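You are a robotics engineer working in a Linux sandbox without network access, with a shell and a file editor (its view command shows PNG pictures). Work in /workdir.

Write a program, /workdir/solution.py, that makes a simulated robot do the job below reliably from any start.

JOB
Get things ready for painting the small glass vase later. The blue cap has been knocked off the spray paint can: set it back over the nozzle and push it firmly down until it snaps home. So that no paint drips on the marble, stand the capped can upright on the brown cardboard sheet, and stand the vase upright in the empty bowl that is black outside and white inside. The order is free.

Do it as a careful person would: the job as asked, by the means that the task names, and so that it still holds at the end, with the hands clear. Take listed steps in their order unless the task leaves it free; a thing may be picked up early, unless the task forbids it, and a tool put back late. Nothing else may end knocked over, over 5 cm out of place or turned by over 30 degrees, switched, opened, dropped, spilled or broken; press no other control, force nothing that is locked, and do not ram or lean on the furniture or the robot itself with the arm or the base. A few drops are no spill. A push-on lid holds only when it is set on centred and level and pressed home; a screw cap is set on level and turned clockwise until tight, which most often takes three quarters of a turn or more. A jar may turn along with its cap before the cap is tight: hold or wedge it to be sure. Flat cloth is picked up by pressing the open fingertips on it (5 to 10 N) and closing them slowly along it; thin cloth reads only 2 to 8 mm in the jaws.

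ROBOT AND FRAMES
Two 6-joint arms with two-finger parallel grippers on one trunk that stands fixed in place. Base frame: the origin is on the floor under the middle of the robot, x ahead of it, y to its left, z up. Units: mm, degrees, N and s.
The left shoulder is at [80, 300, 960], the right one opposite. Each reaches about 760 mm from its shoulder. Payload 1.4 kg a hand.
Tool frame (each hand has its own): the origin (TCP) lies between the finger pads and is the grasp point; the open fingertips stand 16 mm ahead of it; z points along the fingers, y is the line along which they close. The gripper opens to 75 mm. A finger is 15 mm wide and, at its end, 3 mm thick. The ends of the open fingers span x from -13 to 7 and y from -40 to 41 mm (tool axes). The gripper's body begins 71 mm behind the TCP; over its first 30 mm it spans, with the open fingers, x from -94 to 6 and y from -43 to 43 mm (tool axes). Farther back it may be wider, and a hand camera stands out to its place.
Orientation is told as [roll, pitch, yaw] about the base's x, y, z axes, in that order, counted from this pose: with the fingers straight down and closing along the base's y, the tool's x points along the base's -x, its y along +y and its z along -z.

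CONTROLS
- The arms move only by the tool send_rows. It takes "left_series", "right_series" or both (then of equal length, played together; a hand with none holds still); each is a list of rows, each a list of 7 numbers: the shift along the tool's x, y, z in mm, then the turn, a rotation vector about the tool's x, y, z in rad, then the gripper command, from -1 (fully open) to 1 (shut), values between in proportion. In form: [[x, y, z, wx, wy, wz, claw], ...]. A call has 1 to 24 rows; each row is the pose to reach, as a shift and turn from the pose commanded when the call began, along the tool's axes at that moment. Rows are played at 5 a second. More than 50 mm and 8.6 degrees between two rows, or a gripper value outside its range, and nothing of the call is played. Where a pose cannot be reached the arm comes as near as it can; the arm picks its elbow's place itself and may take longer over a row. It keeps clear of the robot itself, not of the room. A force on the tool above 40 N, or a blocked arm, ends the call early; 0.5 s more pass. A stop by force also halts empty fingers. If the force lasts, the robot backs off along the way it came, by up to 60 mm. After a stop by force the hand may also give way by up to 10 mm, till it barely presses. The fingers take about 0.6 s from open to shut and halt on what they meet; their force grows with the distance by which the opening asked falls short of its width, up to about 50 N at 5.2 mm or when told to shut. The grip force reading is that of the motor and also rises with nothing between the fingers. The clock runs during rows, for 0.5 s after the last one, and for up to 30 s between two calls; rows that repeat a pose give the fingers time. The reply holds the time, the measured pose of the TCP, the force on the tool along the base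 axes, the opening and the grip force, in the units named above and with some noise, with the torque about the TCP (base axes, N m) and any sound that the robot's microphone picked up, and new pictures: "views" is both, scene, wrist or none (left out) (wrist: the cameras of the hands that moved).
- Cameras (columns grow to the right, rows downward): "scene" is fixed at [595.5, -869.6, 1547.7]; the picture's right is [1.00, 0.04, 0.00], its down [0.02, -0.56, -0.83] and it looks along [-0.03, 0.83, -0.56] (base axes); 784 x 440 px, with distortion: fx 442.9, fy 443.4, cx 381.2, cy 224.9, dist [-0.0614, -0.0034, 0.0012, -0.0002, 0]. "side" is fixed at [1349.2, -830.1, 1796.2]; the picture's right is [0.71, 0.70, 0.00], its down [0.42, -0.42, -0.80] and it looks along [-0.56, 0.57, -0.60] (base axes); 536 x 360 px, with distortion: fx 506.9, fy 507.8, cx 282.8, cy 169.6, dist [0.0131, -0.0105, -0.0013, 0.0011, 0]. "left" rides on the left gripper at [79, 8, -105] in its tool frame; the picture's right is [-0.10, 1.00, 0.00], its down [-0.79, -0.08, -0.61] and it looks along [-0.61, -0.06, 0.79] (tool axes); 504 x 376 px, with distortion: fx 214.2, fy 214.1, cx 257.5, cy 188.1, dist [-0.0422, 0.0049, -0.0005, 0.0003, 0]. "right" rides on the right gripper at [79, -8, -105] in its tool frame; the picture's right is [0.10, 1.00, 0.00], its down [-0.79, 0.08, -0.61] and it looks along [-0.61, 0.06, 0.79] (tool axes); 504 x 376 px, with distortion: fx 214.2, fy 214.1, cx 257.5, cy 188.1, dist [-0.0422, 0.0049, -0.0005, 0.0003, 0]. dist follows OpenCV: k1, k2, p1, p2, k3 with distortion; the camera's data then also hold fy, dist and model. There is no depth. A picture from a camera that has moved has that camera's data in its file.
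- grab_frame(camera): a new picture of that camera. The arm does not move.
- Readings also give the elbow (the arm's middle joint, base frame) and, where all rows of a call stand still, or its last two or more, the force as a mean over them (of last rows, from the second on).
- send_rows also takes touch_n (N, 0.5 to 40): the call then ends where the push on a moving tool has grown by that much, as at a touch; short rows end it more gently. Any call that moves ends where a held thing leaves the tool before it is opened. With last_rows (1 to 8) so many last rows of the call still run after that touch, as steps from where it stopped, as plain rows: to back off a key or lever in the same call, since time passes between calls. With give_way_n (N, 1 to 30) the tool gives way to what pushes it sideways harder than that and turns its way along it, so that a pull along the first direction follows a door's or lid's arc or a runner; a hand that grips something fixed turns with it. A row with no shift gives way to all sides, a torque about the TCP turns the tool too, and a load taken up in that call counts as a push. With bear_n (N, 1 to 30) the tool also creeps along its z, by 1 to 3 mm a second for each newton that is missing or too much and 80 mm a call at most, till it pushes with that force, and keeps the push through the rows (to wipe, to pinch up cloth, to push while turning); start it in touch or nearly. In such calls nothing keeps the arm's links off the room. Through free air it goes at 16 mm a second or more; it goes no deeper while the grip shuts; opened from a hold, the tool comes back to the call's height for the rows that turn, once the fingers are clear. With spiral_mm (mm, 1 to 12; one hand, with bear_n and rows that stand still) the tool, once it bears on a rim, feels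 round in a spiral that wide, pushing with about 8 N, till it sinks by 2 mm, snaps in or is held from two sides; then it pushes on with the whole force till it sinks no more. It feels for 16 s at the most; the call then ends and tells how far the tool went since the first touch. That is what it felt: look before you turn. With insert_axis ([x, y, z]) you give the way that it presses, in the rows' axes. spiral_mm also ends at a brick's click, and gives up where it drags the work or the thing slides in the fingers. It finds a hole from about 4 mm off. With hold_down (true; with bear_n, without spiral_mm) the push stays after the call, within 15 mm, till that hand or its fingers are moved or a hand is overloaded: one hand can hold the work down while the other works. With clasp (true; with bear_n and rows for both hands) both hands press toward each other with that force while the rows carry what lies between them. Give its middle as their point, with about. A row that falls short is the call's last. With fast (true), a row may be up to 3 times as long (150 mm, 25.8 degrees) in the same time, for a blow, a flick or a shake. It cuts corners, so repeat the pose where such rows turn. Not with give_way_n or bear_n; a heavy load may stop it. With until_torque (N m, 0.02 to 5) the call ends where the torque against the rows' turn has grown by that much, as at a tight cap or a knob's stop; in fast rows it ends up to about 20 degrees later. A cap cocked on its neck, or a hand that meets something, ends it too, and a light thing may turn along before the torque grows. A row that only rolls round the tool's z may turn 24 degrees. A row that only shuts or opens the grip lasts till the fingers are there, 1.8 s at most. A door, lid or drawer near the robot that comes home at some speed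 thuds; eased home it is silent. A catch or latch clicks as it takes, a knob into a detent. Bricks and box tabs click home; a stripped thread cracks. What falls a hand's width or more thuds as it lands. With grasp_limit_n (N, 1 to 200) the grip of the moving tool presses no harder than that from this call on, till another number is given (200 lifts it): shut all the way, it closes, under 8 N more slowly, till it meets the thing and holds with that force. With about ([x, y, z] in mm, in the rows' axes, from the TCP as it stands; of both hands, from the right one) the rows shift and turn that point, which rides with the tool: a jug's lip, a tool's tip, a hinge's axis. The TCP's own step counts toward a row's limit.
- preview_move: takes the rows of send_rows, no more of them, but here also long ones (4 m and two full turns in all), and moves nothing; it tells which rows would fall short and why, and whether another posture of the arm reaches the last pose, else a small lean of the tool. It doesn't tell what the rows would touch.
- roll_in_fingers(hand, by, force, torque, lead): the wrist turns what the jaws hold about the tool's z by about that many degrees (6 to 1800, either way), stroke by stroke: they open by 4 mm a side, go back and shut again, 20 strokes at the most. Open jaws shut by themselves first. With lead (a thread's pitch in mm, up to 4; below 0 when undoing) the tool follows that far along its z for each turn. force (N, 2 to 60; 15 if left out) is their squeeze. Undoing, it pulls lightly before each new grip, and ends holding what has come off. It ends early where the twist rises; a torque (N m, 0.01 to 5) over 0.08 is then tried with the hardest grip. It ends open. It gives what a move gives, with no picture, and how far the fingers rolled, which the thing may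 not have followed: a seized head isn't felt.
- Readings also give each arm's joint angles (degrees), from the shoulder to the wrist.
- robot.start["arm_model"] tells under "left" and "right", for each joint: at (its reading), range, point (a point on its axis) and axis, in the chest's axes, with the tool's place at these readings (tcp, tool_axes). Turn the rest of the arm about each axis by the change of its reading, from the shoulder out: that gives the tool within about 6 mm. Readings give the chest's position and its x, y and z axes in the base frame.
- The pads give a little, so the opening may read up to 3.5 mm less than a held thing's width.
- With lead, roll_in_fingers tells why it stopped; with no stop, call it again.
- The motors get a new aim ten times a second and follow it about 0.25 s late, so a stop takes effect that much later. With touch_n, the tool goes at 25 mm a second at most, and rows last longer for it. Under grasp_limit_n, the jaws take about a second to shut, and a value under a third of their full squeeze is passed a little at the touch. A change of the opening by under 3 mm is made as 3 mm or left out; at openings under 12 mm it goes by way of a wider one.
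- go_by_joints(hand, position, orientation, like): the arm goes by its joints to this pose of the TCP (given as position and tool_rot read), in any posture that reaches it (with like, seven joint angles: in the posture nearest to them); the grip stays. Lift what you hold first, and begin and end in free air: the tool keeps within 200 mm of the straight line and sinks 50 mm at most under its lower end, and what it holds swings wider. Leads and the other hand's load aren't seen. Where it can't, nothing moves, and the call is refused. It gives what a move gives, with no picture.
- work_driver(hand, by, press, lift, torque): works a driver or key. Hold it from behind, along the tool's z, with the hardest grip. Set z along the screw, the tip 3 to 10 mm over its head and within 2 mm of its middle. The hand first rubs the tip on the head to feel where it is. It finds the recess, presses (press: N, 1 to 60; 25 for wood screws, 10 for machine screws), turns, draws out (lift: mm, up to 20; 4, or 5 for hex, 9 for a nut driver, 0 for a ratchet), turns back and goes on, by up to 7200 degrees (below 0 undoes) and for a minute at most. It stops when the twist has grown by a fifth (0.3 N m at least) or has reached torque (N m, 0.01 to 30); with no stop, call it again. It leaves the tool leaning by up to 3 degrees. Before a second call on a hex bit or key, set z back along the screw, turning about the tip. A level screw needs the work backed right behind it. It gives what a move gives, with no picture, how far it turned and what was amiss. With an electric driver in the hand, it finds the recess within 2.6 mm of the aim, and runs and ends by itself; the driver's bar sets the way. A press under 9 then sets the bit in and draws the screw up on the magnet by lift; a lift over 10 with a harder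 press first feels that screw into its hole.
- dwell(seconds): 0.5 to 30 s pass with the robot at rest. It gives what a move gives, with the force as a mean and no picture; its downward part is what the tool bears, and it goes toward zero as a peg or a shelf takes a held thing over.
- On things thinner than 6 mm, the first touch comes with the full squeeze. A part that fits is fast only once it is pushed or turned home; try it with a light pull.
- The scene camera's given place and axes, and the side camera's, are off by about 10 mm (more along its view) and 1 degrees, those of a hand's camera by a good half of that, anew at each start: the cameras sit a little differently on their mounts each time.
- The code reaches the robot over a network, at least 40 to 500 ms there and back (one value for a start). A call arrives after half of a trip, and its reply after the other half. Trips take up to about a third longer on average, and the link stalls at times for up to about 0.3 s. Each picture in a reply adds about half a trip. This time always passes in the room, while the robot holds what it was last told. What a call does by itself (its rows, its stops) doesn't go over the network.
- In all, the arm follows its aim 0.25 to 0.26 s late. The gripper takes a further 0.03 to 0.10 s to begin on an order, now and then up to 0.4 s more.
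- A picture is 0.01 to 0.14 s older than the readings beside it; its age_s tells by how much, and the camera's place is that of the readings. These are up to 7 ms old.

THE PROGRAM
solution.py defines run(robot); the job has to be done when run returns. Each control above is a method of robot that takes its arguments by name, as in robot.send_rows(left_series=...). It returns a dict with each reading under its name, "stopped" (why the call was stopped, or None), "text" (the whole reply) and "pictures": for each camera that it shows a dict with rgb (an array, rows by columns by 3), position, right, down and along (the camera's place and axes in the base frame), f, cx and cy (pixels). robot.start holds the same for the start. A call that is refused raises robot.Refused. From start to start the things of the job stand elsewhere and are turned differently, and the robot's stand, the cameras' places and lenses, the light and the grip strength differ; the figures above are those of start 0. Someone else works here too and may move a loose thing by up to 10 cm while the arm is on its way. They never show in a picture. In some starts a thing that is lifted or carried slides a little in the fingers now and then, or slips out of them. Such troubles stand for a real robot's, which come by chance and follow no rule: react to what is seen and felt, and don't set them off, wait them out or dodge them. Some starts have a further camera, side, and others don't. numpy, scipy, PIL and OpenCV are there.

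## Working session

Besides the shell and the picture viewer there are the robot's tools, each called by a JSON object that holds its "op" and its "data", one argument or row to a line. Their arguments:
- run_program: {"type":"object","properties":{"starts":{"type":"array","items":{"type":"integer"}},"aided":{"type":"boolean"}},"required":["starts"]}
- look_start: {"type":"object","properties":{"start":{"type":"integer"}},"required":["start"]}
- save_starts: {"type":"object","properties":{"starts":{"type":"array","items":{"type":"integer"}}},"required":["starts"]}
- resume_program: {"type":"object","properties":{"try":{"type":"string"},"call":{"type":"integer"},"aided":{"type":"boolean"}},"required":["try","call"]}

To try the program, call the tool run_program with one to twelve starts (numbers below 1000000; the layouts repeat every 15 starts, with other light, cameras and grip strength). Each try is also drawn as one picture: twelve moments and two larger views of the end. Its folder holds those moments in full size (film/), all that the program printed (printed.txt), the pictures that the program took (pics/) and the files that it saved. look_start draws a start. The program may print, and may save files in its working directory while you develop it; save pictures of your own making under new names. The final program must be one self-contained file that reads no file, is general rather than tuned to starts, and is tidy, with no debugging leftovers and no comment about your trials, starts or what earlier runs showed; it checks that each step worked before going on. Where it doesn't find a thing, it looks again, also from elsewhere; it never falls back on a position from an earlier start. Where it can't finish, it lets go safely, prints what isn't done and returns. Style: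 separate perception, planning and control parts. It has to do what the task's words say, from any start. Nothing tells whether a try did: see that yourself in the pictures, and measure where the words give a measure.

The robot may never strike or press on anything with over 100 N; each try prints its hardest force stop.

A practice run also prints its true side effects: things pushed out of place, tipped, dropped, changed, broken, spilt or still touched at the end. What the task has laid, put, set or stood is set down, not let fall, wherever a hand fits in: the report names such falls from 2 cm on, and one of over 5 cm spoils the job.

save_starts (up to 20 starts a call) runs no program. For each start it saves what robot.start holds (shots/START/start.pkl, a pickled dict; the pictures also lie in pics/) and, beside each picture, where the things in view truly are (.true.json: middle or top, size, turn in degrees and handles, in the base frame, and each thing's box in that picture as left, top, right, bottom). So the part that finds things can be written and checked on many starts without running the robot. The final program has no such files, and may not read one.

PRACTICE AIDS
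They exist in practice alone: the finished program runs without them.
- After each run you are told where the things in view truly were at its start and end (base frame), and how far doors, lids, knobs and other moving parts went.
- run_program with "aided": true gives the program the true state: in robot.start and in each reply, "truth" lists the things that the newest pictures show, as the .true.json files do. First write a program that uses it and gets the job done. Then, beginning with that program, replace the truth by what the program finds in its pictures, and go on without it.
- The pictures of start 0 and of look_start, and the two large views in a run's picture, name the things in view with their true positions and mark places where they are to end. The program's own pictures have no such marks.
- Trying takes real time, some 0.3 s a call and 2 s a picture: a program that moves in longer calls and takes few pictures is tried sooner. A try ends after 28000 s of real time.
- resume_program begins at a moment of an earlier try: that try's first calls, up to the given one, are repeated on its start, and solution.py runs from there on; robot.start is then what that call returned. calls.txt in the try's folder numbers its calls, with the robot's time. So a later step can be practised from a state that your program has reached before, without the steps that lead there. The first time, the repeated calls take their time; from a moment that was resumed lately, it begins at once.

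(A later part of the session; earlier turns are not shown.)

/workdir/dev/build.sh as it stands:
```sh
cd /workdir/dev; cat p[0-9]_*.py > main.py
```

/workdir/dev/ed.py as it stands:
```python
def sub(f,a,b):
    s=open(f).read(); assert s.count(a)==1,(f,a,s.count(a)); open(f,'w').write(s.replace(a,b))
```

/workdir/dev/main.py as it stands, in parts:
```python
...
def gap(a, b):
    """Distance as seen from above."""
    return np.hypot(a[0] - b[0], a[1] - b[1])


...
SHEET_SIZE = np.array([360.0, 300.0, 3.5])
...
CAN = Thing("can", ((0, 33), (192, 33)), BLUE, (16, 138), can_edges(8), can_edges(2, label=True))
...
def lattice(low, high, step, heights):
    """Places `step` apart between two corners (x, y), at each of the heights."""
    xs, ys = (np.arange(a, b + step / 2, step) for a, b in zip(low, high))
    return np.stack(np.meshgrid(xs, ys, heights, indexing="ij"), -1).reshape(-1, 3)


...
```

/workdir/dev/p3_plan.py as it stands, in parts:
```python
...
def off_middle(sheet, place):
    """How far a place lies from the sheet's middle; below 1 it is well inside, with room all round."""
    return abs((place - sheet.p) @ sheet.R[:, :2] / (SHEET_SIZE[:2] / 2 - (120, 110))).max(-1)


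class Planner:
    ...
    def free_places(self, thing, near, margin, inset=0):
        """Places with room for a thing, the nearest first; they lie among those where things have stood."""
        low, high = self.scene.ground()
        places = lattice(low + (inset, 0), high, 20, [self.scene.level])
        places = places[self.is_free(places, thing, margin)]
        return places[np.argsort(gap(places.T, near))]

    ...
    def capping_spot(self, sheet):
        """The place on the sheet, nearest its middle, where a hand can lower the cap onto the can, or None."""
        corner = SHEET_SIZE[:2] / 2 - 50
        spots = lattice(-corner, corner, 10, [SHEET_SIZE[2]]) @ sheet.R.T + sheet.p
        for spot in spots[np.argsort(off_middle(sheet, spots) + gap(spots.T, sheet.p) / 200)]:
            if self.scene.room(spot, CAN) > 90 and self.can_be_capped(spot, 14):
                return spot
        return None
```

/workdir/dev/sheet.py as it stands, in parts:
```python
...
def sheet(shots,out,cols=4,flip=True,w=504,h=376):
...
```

```bash
cd /workdir/dev; cat p4_ctl.py p2_scene.py; cat pl2.py
```

```text
# ======================================================================================
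# Control
# ======================================================================================

OPEN, SHUT = -1.0, 1.0
NO_LOAD = np.zeros(3), np.zeros(3)


class Setback(Exception):
    """A step did not go as planned; its text tells what was seen or felt."""


class Impasse(Setback):
    """No way to go on is seen, unless `thing` turns out to be elsewhere than it is thought to be."""

    def __init__(self, text, thing=None):
        super().__init__(text)
        self.thing = thing


class Link:
    """The connection to the robot, with its newest readings and what its microphone has heard."""

    def __init__(self, robot):
        self.robot, self.readings, self.heard = robot, robot.start, []

    def call(self, name, **arguments):
        try:
            reply = getattr(self.robot, name)(**arguments)
        except self.robot.Refused as refusal:
            raise Setback(f"{name} was refused: {refusal}") from None
        if "left_position" in reply:
            self.readings = reply
        self.heard += [line for line in reply["text"].splitlines() if line.startswith("heard")]
        return reply

    def read_pose(self, hand):
        axes = euler("xyz", self.readings[hand + "_tool_rot"]) @ FINGERS_DOWN
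        return Pose(np.array(self.readings[hand + "_position"], float), axes)

    def opening(self, hand):
        return self.readings[hand + "_opening"]

    def view(self, camera):
        if camera in HANDS:
            self.call("dwell", seconds=0.5)
        picture = self.call("grab_frame", camera=camera)["pictures"][camera]
        return View(camera, picture, self.read_pose(camera) if camera in HANDS else None)


class Arm:
    """Moves one hand between true poses, making up for its error, its friction and its load.

    The joints are springs, so a force is made by commanding them past the pose that they hold.
    """

    FRICTION = np.array([0.15, 0.5, 0.45, 0.4, 0.12, 0.12])  # degrees by which a joint trails, at first

    def __init__(self, link, hand, errors):
        self.link, self.hand, self.errors, self.linkage = link, hand, errors, LINKAGE[hand]
        self.command, self.target, self.claw = link.read_pose(hand), self.pose, OPEN
        self.adrift = False  # after a stop the commanded pose is only roughly known
        self.bias, self.friction = np.zeros(6), self.FRICTION
        self.lead = np.zeros(6)  # the direction in which each joint last moved
        self.load = NO_LOAD  # a point in the tool frame, and the force on it

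    @property
    def pose(self):
        return self.linkage.true_pose(self.link.read_pose(self.hand), self.errors[self.hand])

    @property
    def joints(self):
        return self.linkage.inverse(self.link.read_pose(self.hand))

    def joints_for(self, pose):
        return self.linkage.joints_for(pose, self.errors[self.hand], Linkage.LOW[2] + 1)

    def give(self, q, point, force):
        return self.linkage.give(q + self.errors[self.hand][:6], point, force)

    def command_for(self, q):
        return self.linkage.forward(self.linkage.limited(q + self.bias))

    def play(self, commands, **options):
        """Send the commands as rows, with more rows between those that are too far apart."""
        rows = []
        for last, command in zip([self.command] + commands, commands):
            parts = 1 + int(max(np.linalg.norm(command.p - last.p) / 48, angle_between(last, command) / 8.3))
            rows += [between(last, command, share) for share in np.arange(1, parts + 1) / parts]
        while rows:
            steps = [relative(self.command, row) for row in rows[:24]]
            series = [[*map(float, step.p), *map(float, turn_of(step.R)), self.claw] for step in steps]
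            reply = self.link.call("send_rows", **{self.hand + "_series": series}, **options)
            self.command, rows = rows[len(steps) - 1], rows[24:]
            if reply["stopped"] or "out of reach" in reply["text"]:
                self.command, self.adrift = self.link.read_pose(self.hand), True
                raise Setback(reply["stopped"] or f"the {self.hand} hand fell short of a pose")

    def move(self, target, speed=150):
        """One straight move with soft ends, at about `speed` mm/s unless that would hurry a joint."""
        here = self.pose
        seconds = max(np.linalg.norm(target.p - here.p) / speed, angle_between(here, target) / 24,
                      abs(self.joints_for(target) - self.joints).max() / (2 + speed / 6))
        count = max(1, int(np.ceil(5 * seconds)) + (seconds > 0.2))
        if count > 22:
            self.move(between(here, target, 0.5), speed)
            return self.move(target, speed)
        t = np.arange(1, count + 1) / count
        path = [self.joints] + [self.joints_for(between(here, target, share))
                                for share in t - 0.08 * np.sin(2 * np.pi * t)]
        self.target, self.lead, commands = target, np.zeros(6), []
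        for before, q in zip(path, path[1:]):
            self.lead = np.clip(self.lead + 7 * (q - before), -1, 1)
            commands.append(self.command_for(q + self.lead * self.friction - self.give(q, *self.load)))
        self.play(commands)

    def settle(self, target, speed=150, across=1.2, height=3.0):
        """Move, then correct till the hand is within the tolerances (mm) and about a degree."""
        for _ in range(6):
            self.move(target, speed)
            miss = np.clip(self.joints_for(target) - self.joints, -1, 1)
            self.bias = np.clip(self.bias + 0.2 * miss, -1.5, 1.5)
            self.friction = np.clip(self.friction + 0.2 * miss * self.lead, 0.4 * self.FRICTION, 2 * self.FRICTION)
            here = self.pose
            if (gap(here.p, target.p) < across and abs(here.p[2] - target.p[2]) < height
                    and angle_between(here, target) < 1):
                break

    def lift(self, height, point, weight):
        """Raise a thing that hangs at `point` (tool frame), and learn its weight from the sag."""
        target = shifted(self.pose, height * UP)
        for _ in range(4):
            self.load = point, -weight * UP
            self.move(target, 40)
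            per_newton = self.give(self.joints, point, -UP)
            extra = (self.joints - self.joints_for(target)) @ per_newton / (per_newton @ per_newton)
            if abs(extra) < 0.6:
                break
            weight = np.clip(weight + extra, 0, 7)

    def is_relieved(self):
        """Whether the hand has sprung up from its target, as it does when something else bears its load."""
        return self.pose.p[2] - self.target.p[2] > 22

    def push(self, point, forces):
        """Hold the pose and bear down at `point` (tool frame) with each of the forces in turn."""
        q = self.joints
        self.play([self.command_for(q - self.give(q, point, force * UP)) for force in forces])

    def press(self, point, force):
        """Bear down briefly at `point` (tool frame); where the robot calls the arm blocked, that ends the press."""
        try:
            self.push(point, force * np.r_[np.linspace(0.15, 1, 9), 1, 1, np.linspace(0.9, 0.04, 9)])
        except Setback:
            self.take_bearings()

    def grip(self, claw, force=200):
        self.claw = claw
        self.play([self.command] * 8, grasp_limit_n=force)

    def take_bearings(self):
        """After a stop: command the pose outright, so that it is known again."""
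        if self.adrift:
            self.bias = np.zeros(6)
            self.command = self.command_for(self.joints - self.give(self.joints, *self.load))
            angles = Rotation.from_matrix(self.command.R @ FINGERS_DOWN).as_euler("xyz", degrees=True)
            self.link.call("go_by_joints", hand=self.hand, position=self.command.p.tolist(),
                           orientation=angles.tolist(), like=list(self.link.readings[self.hand + "_joint angles"]))
            self.adrift = False


class Scene:
    """What is known of the room: the errors of arms and cameras, and where the things stand."""

    AREA = (330, -600), (880, 450)
    SEATS = {CAN: CAP_SEAT, BOWL: BOWL_FLOOR, SHEET: SHEET_SIZE[2]}

    def __init__(self, link):
        self.link = link
        self.fixed = [camera for camera in link.readings["pictures"] if camera not in HANDS]
        self.errors = {camera: np.zeros(9 if camera in HANDS else 6) for camera in (*HANDS, *self.fixed)}
        self.mounts, self.poses, self.level = {}, {}, COUNTER_HEIGHT
        self.stands = []  # places at which things have stood on the counter
        self.lost = {}  # the places near which things were last lost from sight or from the hand

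    def view(self, camera):
        view = self.link.view(camera)
        view.pose = camera_pose(view, self.errors, self.mounts)
        if camera in HANDS:
            view.gripper = gripper_mask(view, camera, self.mounts[camera], self.link.opening(camera))
        return view

    def learn_mount(self, hand):
        """Find how a hand's camera sits; tells whether the fingers showed well enough."""
        view = self.link.view(hand)
        mount = find_mount(view, hand, self.link.opening(hand))
        self.mounts[hand] = mount or relative(view.read, view.stated)
        return mount is not None

    def calibrate(self, views):
        sightings = [Sighting(view, thing, fit) for view in views for thing in LANDMARKS
                     if (fit := find_coloured(view, thing, *self.AREA, COUNTER_HEIGHT,
                                              5 if view.camera in HANDS else 1.5))]
        (errors, self.level, places), _ = calibrate(sightings, list(self.errors), self.mounts)
        self.errors.update(errors)
        self.poses = {thing: standing(*place) for thing, place in places.items()}
        self.stands = list(places.values())
        for view in views:
            view.pose = camera_pose(view, self.errors, self.mounts)

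    def lose(self, thing):
        if thing in self.poses:
            self.lost[thing] = self.poses.pop(thing).p

    def search(self, thing, views, within=320):
        """Look for a thing all over the counter; tells whether it was found.

        The vase, once it has been lost, may have fallen; it is then looked for `within` mm of that place.
        """
        area = self.AREA
        if thing is SHEET:
            pose = find_sheet(views, *area, self.level)
        elif thing is VASE:
            if VASE in self.lost:
                area = np.clip(self.lost[VASE][:2] + [[-within], [within]], *area)
            pose, score = find_glass(views, VASE.fine, self.open_places(*area, self.level),
                                     self.can_rest if VASE in self.lost else None)
            pose = pose if score > 0.3 else None
        else:
            group = agreeing([Sighting(view, thing, fit) for view in views
                              if (fit := find_coloured(view, thing, *area, self.level, 1))
                              and self.room(fit.pose.p, thing) > thing.radius / 2])
            pose = standing(*np.median([s.fit.pose.p for s in group], axis=0)) if len(group) > 1 else None
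        self.poses.pop(thing, None)
        if pose:
            self.poses[thing] = pose
            self.stands += [pose.p] * (not is_fallen(pose))
        return pose is not None

    def sight(self, thing, view, within=130):
        """Where one picture shows a thing, near its last place, or None."""
        last = self.poses[thing]
        thing = as_seen(thing, view, last)
        area = last.p[:2] - within, last.p[:2] + within, self.level if thing is BOWL else last.p[2]
        if thing is SHEET:
            return find_sheet([view], *area)
        if thing is VASE and is_fallen(last):
            pose, score = refine_glass([view], VASE.fine, last, VASE.height / 2, 8, 5)
            return pose if score > 0.25 else None
        if thing is VASE:
            pose, score = match_glass(view, last, (10, 10, 4))
            if 0.3 < score < 0.38:
                rival, better = find_glass([view], VASE.fine, self.open_places(*area))
                return pose if better < score + 0.07 or gap(rival.p, pose.p) < 15 else None
            return pose if score > 0.3 else None
        if thing is CAP and last.p[2] > self.level + CAP_SEAT / 2:
            pose = perched_cap(view, last)
            return pose and upright(pose, CAP_WAIST)
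        fit = find_coloured(view, thing, *area, 0.7)
        if not fit and self.on_edge(last.p, thing):
            fit = fit_astray(view, thing.fine, last, thing.height / 2, (), EDGE_TILTS, 0.55)
        pose = fit and upright(fit.pose, thing.height / 2)
        return on_level(view, pose, thing.height, area[2]) if pose and view.camera in self.fixed else pose

    def spot(self, thing, view, within=130):
        """Find a thing again near its last place; gives how far it has moved, or None."""
        last, pose = self.poses[thing], self.sight(thing, view, within)
        self.poses[thing] = pose or last
        return pose and gap(pose.p, last.p)

    def seat(self, base):
        """The place that a thing takes on the can, in the bowl or on the sheet."""
        return self.poses[base].p + self.SEATS[base] * UP

    def others(self, *things):
        """The things that stand up from the counter, apart from the named ones, with their poses."""
        return {thing: pose for thing, pose in self.poses.items() if thing not in (SHEET, *things)}

    def room(self, places, thing):
        """How far it is from places on the counter to the nearest of the other things."""
        column = places[..., None, :] + np.outer((10, 35, 60), UP)
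        return np.min([other.distance(pose, column).min(-1) for other, pose in self.others(thing).items()]
                      + [np.full(places.shape[:-1], np.inf)], axis=0)

    def on_edge(self, places, thing):
        """At which places a thing would lean, standing partly on the sheet and partly off it."""
        sheet = self.poses.get(SHEET, standing(1e4, 0, 0))
        outside = (abs((places - sheet.p) @ sheet.R[:, :2]) - SHEET_SIZE[:2] / 2).max(-1)
        return abs(outside) < thing.radius + 8

    def ground(self):
        """Two corners of an area that surely is counter, as things have stood all round it."""
        return np.min(self.stands, axis=0)[:2] - (25, 0), np.max(self.stands, axis=0)[:2] + (0, 50)

    def open_places(self, low, high, level):
        """The places in an area at which the vase could be."""
        places = lattice(low, high, 5, [level])
        return places[self.room(places, VASE) > 18]

    def can_rest(self, poses):
        """Which of a stack of poses the fallen vase could keep: flat and free, or with its neck against something."""
        free = np.full(len(poses.p), np.inf)
        for (other, pose), (height, radius) in product(self.others(VASE).items(), VASE_PROFILE[3:]):
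            free = np.minimum(free, other.distance(pose, on_axis(poses, height)) - radius)
        return (free > -15) & ((poses.R[:, 2, 2] < 0) | (free < 12))

    def in_hand(self, thing, view, expected, height):
        """The pose of a thing that is held at `height`, or None if the picture does not show it."""
        if thing is VASE:
            pose, score = match_glass(view, expected, (4, 1, 6), LIP_HEIGHT, range(-32, 33, 4))
            slid = abs(pose.p[2] - expected.p[2]) > 5 or angle_between(pose, expected) > 5
            return None if score < 0.4 else pose if slid else expected
        shapes, tilts = [as_seen(thing, view, expected).fine], EDGE_TILTS
        if thing is CAP:
            shapes.append(Pinched(CAP.fine, (self.link.opening(view.camera) + 0.8) / (2 * CAP.radius - 2)))
            tilts = CAP_TILTS
        fits = [fit_astray(view, shape, expected, height, (0, 8, 16, 24), tilts, 0.55) for shape in shapes]
        best = max(filter(None, fits), key=lambda fit: fit.support, default=None)
        return best and best.pose

    def cap_on_can(self, view):
        """Look for the cap on top of the can; tells whether it sits there level and centred."""
        self.poses.pop(CAP, None)
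        if self.spot(CAN, view, 40) is None:
            return False
        seat = standing(*self.seat(CAN))
        pose = perched_cap(view, seat)
        if not pose:
            return False
        self.poses[CAP] = upright(pose, CAP_WAIST)
        return np.linalg.norm(self.poses[CAP].p - seat.p) < 5 and lean(pose) < 3.5

    def join_cap(self):
        """Take the can and the cap on it for one thing."""
        self.poses.pop(CAP, None)
        if CAN in self.poses:
            self.poses[CAPPED] = self.poses.pop(CAN)

    def part_cap(self):
        """Take them for two things again, of which the cap has yet to be found."""
        if CAPPED in self.poses:
            self.poses[CAN] = self.poses.pop(CAPPED)

    def vase_in_bowl(self, views):
        """Whether the views show the vase standing upright in the bowl."""
        floor = self.seat(BOWL)
        places = lattice(floor[:2] - 25, floor[:2] + 25, 5, floor[2:])
        pose, score = find_glass(views, vase_edges(3, foot=False), places)
        if score > 0.25:
            self.poses[VASE] = pose
        return score > 0.25
from pl import *
import pl,collections
A=np.array([[np.array(LAY[k][i][:2])-LAY[k][1] for i in range(5)] for k in LAY],float)
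lo,hi=A.min(0)-20,A.max(0)+20
rng=np.random.default_rng(int(sys.argv[1])); C=collections.Counter()
def fetch(P,s,thing,target,tag):
    w=P.grasp(thing,s.poses[thing].p,target)
    if w: return w
    w,st=P.stopover(thing,s.poses[thing].p,target)
    C[tag+(' stopover' if w else ' FAIL')]+=1
    if not w: print(tag,'FAIL',L,target)
    return w
for n in range(150):
    while True:
        cap=np.array([rng.choice([420,470,520,570,620,620]),rng.choice([-70,-20,-20,-20,30,130])])
        p=cap+rng.uniform(lo,hi); p[1]=cap
        if min(np.linalg.norm(p[i]-p[j])-r for i,j,r in((0,1,95),(2,1,100),(2,3,150),(1,3,130),(0,2,120),(0,3,150)))>0 and p[0,1]-p[4,1]>190 and p[:,0].min()>cap[0]-105: break
    L=LAY[99]=tuple(tuple(map(int,q)) for q in p[:4])+((*map(int,p[4]),int(rng.choice([0,0,0,90]))),)
    s=S(99); P=Planner(s); sh=s.poses[SHEET]; spot=P.capping_spot(sh); can=s.poses[CAN].p
    C['n']+=1
    no_gain = spot is None or off_middle(sh, can) < 1 or off_middle(sh, spot) > 0.9
    if no_gain and not s.on_edge(can,CAN) and P.can_be_capped(can,10) and P.grasp(CAP,s.poses[CAP].p,can+CAP_SEAT*UP): spot=can; C['inplace']+=1
    elif spot is None: C['nospot FAIL']+=1; print('nospot',L); continue
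    else: fetch(P,s,CAN,spot,'can')
    s.poses[CAN]=standing(*spot); fetch(P,s,CAP,spot+CAP_SEAT*UP,'cap'); s.join_cap()
    if not P.press(spot+CAPPED.height*UP): C['press FAIL']+=1; print('press',L,spot)
    if off_middle(sh,spot)>=1: t=P.seat(SHEET); fetch(P,s,CAPPED,t,'capped'); s.poses[CAPPED]=standing(*t)
    fetch(P,s,VASE,P.seat(BOWL),'vase')
print(C)
```

```bash
cd /workdir/dev; python3 - <<'E'
from ed import sub
sub('p3_plan.py','''        """The place on the sheet, nearest its middle, where a hand can lower the cap onto the can, or None."""
        corner = SHEET_SIZE[:2] / 2 - 50
        spots = lattice(-corner, corner, 10, [SHEET_SIZE[2]]) @ sheet.R.T + sheet.p
        for spot in spots[np.argsort(off_middle(sheet, spots) + gap(spots.T, sheet.p) / 200)]:
''','''        """Where a hand can lower the cap onto the can: as near the sheet's middle as may be, else on the counter."""
        corner = SHEET_SIZE[:2] / 2 - 50
        spots = lattice(-corner, corner, 10, [SHEET_SIZE[2]]) @ sheet.R.T + sheet.p
        spots = spots[np.argsort(off_middle(sheet, spots) + gap(spots.T, sheet.p) / 200)]
        for spot in (*spots, *self.free_places(CAN, sheet.p, 90, CAN.radius)):
''')
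E
sh build.sh; (python3 pl2.py 1 > /tmp/a1.txt 2>&1 &) ; timeout 560 python3 pl2.py 2; cat /tmp/a1.txt
```

```text
nospot ((759, -106), (620, 30), (628, 266), (769, 110), (735, -316, 90))
can FAIL ((756, 93), (620, 130), (544, 264), (737, 348), (696, -239, 0)) [ 606. -279.  914.]
nospot ((624, -68), (620, 30), (604, 226), (744, 153), (738, -351, 0))
can FAIL ((780, -23), (620, 30), (533, 204), (691, 144), (631, -347, 0)) [ 601. -347.  914.]
Counter({'n': 150, 'inplace': 9, 'cap stopover': 9, 'nospot FAIL': 2, 'can FAIL': 2, 'vase stopover': 2, 'can stopover': 1})
```

```bash
cd /workdir/dev; cat p0_head.py p2_cal.py
```

```text
"""Cap the spray can, stand it on the cardboard sheet and stand the glass vase in the bowl.

The parts, in order: geometry, perception, planning, control and the job itself.
Units are mm, degrees, N and s; places are in the robot's base frame.
"""
from collections import namedtuple
from functools import cached_property, partial
from itertools import product

import cv2
import numpy as np
from scipy.ndimage import gaussian_filter1d
from scipy.optimize import least_squares
from scipy.spatial.transform import Rotation

# ======================================================================================
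# Geometry
# ======================================================================================

HANDS = ("left", "right")
UP = np.array([0.0, 0.0, 1.0])
FINGERS_DOWN = np.diag([-1.0, 1.0, -1.0])
MIRROR = np.diag([1.0, -1.0, 1.0])

Pose = namedtuple("Pose", "p R")


def unit(v):
    return v / (np.linalg.norm(v, axis=-1, keepdims=True) + 1e-12)


def turn(rotation_vector):
    return Rotation.from_rotvec(rotation_vector).as_matrix()


def turn_of(matrix):
    return Rotation.from_matrix(matrix).as_rotvec()


def euler(axes, angles):
    return Rotation.from_euler(axes, angles, degrees=True).as_matrix()


def heading(azimuth):
    return np.array([np.cos(np.radians(azimuth)), np.sin(np.radians(azimuth)), 0.0])


def leaning(angles, spacing):
    """Directions at each of the angles from the vertical, all round and about `spacing` degrees apart."""
    return np.array([np.cos(angle) * UP + np.sin(angle) * heading(azimuth) for angle in np.radians(angles)
                     for azimuth in np.linspace(0, 360, 1 + int(360 * np.sin(angle) / spacing), endpoint=False)])


def tool_axes(azimuth, pitch, roll=0):
    """The fingers raised from straight down by `pitch` towards `azimuth`; without roll the jaws are level."""
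    return euler("ZYZ", [azimuth, -pitch, -roll]) @ FINGERS_DOWN


def righting(axis):
    """The smallest turn that makes `axis` point up."""
    w = np.cross(axis, UP)
    return turn(unit(w) * np.arctan2(np.linalg.norm(w, axis=-1, keepdims=True), axis[..., 2:]))


def axes_along(axis):
    """Axes whose z is `axis`, for one direction or a stack of them."""
    return np.swapaxes(righting(axis), -1, -2)


def lean(pose):
    return np.degrees(np.arccos(np.clip(pose.R[2, 2], -1, 1)))


def is_fallen(pose):
    return lean(pose) > 15


def gap(a, b):
    """Distance as seen from above."""
    return np.hypot(a[0] - b[0], a[1] - b[1])


def compose(outer, inner):
    return Pose(outer.p + outer.R @ inner.p, outer.R @ inner.R)


def relative(frame, pose):
    return Pose((pose.p - frame.p) @ frame.R, frame.R.T @ pose.R)


def between(a, b, share):
    return Pose(a.p + share * (b.p - a.p), turn(share * turn_of(b.R @ a.R.T)) @ a.R)


def shifted(pose, by):
    return Pose(pose.p + by, pose.R)


def angle_between(a, b):
    return np.degrees(np.linalg.norm(turn_of(a.R.T @ b.R)))


def standing(x, y, z):
    return Pose(np.array([x, y, z], float), np.eye(3))


def on_axis(pose, height):
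    return pose.p + height * pose.R[..., 2]


def upright(pose, height):
    """The upright pose that shares the point at `height` on its z axis with `pose`."""
    return standing(*(on_axis(pose, height) - height * UP))


def azimuth_of(direction):
    return np.degrees(np.arctan2(direction[1], direction[0]))


def box(*spans):
    """A grid of points; each span is (first, last, count)."""
    return np.stack(np.meshgrid(*(np.linspace(*span) for span in spans)), -1).reshape(-1, len(spans))


class Linkage:
    """One arm's kinematics; the left arm is the mirror image of the right."""

    BASE = np.array([60.0, -300.0, 960.0])
    SHOULDER, UPPER_ARM, FOREARM, WRIST, FOREARM_BEND = 20.0, 264.0, 252.3, 74.0, 13.76
    TCP = np.array([43.9, 0.0, 166.2])
    LOW = np.array([-90.0, -55.0, 30.0, -88.0, 2.0, -118.0])  # the elbow stays well bent
    HIGH = np.array([90.0, 118.0, 160.0, 88.0, 178.0, 118.0])
    ELBOW_RESERVE = np.array([0, 0, 4, 0, 0, 0])
    STIFFNESS = np.array([80.0, 80.0, 80.0, 10.0, 10.0, 10.0])  # N m per rad

    def __init__(self, hand):
        self.flip = MIRROR if hand == "left" else np.eye(3)
        self.base = self.flip @ self.BASE

    def forward(self, q):
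        upper, fore = np.radians([q[1], q[1] + q[2] - self.FOREARM_BEND])
        reach = self.SHOULDER + self.UPPER_ARM * np.sin(upper) + self.FOREARM * np.sin(fore)
        rise = self.UPPER_ARM * np.cos(upper) + self.FOREARM * np.cos(fore)
        wrist = euler("ZY", [q[0], q[1] + q[2] + q[3] - 180])
        R = wrist @ euler("XZ", [90 - q[4], -q[5]]) @ FINGERS_DOWN
        p = self.BASE + reach * heading(q[0]) + rise * UP - self.WRIST * wrist[:, 2] + R @ self.TCP
        return Pose(self.flip @ p, self.flip @ R @ self.flip)

    def inverse(self, pose, least_elbow=FOREARM_BEND):
        """Joint angles for a pose; beyond the arm's length, those for a nearer one at the same height."""
        R = self.flip @ pose.R @ self.flip
        centre = self.flip @ pose.p - R @ self.TCP - self.BASE
        yaw = np.degrees(np.arctan2(centre[1], centre[0]))
        in_plane = euler("z", -yaw) @ R @ FINGERS_DOWN
        pitch, swing, roll = Rotation.from_matrix(in_plane).as_euler("YXZ", degrees=True)
        x = np.hypot(*centre[:2]) - self.SHOULDER + self.WRIST * np.sin(np.radians(pitch))
        z = centre[2] + self.WRIST * np.cos(np.radians(pitch))
        a, b = self.UPPER_ARM, self.FOREARM
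        longest_squared = a * a + b * b + 2 * a * b * np.cos(np.radians(least_elbow - self.FOREARM_BEND))
        x = min(x, np.sqrt(max(0, longest_squared - z * z)))
        bend = np.arccos(np.clip((x * x + z * z - a * a - b * b) / (2 * a * b), -1, 1))
        shoulder = np.degrees(np.arctan2(x, z) - np.arctan2(b * np.sin(bend), a + b * np.cos(bend)))
        elbow = np.degrees(bend) + self.FOREARM_BEND
        return np.array([yaw, shoulder, elbow, pitch + 180 - shoulder - elbow, 90 - swing, -roll])

    def slack(self, q):
        """Degrees left to the nearest end of a joint's range; negative beyond it."""
        return min((q - self.LOW).min(), (self.HIGH - q).min())

    def limited(self, q):
        """The nearest angles that the joints can take."""
        return np.clip(q, self.LOW + 0.7 - self.ELBOW_RESERVE, self.HIGH - 0.7)

    def give(self, q, point, force):
        """Degrees by which the soft joints yield to `force` on `point` (tool frame)."""
        places = [pose.p + pose.R @ point for pose in map(self.forward, q + 0.01 * np.eye(7, 6))]
        levers = (np.array(places[:6]) - places[6]) / np.radians(0.01) / 1000
        return np.degrees(levers @ force / self.STIFFNESS)

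    def true_pose(self, read, error):
        """Where the tool is, given its reading and the arm's error (6 joint offsets, 3 shifts)."""
        return shifted(self.forward(self.inverse(read) + error[:6]), error[6:])

    def joints_for(self, pose, error, least_elbow):
        """What the joints read when the tool truly is at `pose`."""
        return self.inverse(shifted(pose, -error[6:]), least_elbow) - error[:6]


LINKAGE = {hand: Linkage(hand) for hand in HANDS}


# ======================================================================================
# Perception: the scene as a whole
# ======================================================================================

Sighting = namedtuple("Sighting", "view thing fit")
Calibration = namedtuple("Calibration", "errors level places")

LANDMARKS = (CAN, CAP, BOWL)
ARM_DOUBT = np.array([0.6, 0.6, 0.6, 2.5, 2.5, 2.5, 12, 5, 4])  # joints (degrees), base (mm)
FIXED_DOUBT = np.array([10, 10, 10, 1, 1, 1.0])  # a fixed camera's place (mm) and axes (degrees)


def camera_pose(view, errors, mounts):
    """The true pose of the camera that took a view, given the errors of arms and fixed cameras."""
    error = errors[view.camera]
    if view.camera in HANDS:
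        return compose(LINKAGE[view.camera].true_pose(view.read, error), mounts[view.camera])
    return Pose(view.stated.p + error[:3], turn(np.radians(error[3:])) @ view.stated.R)


def agreeing(sightings):
    """Of the sightings of one thing, the best supported group that puts it in about one place."""
    groups = [[b for b in sightings if gap(a.fit.pose.p, b.fit.pose.p) < 70] for a in sightings]
    return max(groups, key=lambda group: sum(s.fit.support ** 3 for s in group), default=[])


def calibrate(sightings, cameras, mounts):
    """Find the errors of arms and cameras that make all views agree on where the landmarks stand."""
    doubts = [ARM_DOUBT if camera in HANDS else FIXED_DOUBT for camera in cameras]
    cuts = np.cumsum([len(d) for d in doubts] + [1])
    groups = {thing: agreeing([s for s in sightings if s.thing is thing]) for thing in LANDMARKS}
    things = [thing for thing in groups if groups[thing]]
    kept = [s for thing in things for s in groups[thing]]
    first = np.r_[np.zeros(cuts[-2]), COUNTER_HEIGHT,
                  np.ravel([np.median([s.fit.pose.p[:2] for s in groups[t]], axis=0) for t in things])]
    doubt = np.concatenate(doubts + [[5], np.full(2 * len(things), 300)])

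    def unpack(x):
        *errors, (level,), places = np.split(x, cuts)
        return Calibration(dict(zip(cameras, errors)), level,
                           {t: np.r_[xy, level] for t, xy in zip(things, places.reshape(-1, 2))})

    def misses(x):
        errors, _, places = unpack(x)
        poses = {id(s.view): s.view for s in kept}
        poses = {key: camera_pose(view, errors, mounts) for key, view in poses.items()}
        return [((view.project(fit.points + places[thing], poses[id(view)]) - fit.pixels)
                 * fit.normals).sum(-1) for view, thing, fit in kept]

    def residuals(x):
        return np.concatenate([m * 7 / np.sqrt(len(m)) for m in misses(x)] + [(x - first) / doubt])

    x = first
    while kept:
        x = least_squares(residuals, x, loss="soft_l1", x_scale=doubt.clip(0, 10), ftol=1e-4).x
        spread = [np.sqrt((m ** 2).mean()) for m in misses(x)]
        if max(spread) < 1.2:
            break
        del kept[int(np.argmax(spread))]
    return unpack(x), kept
```

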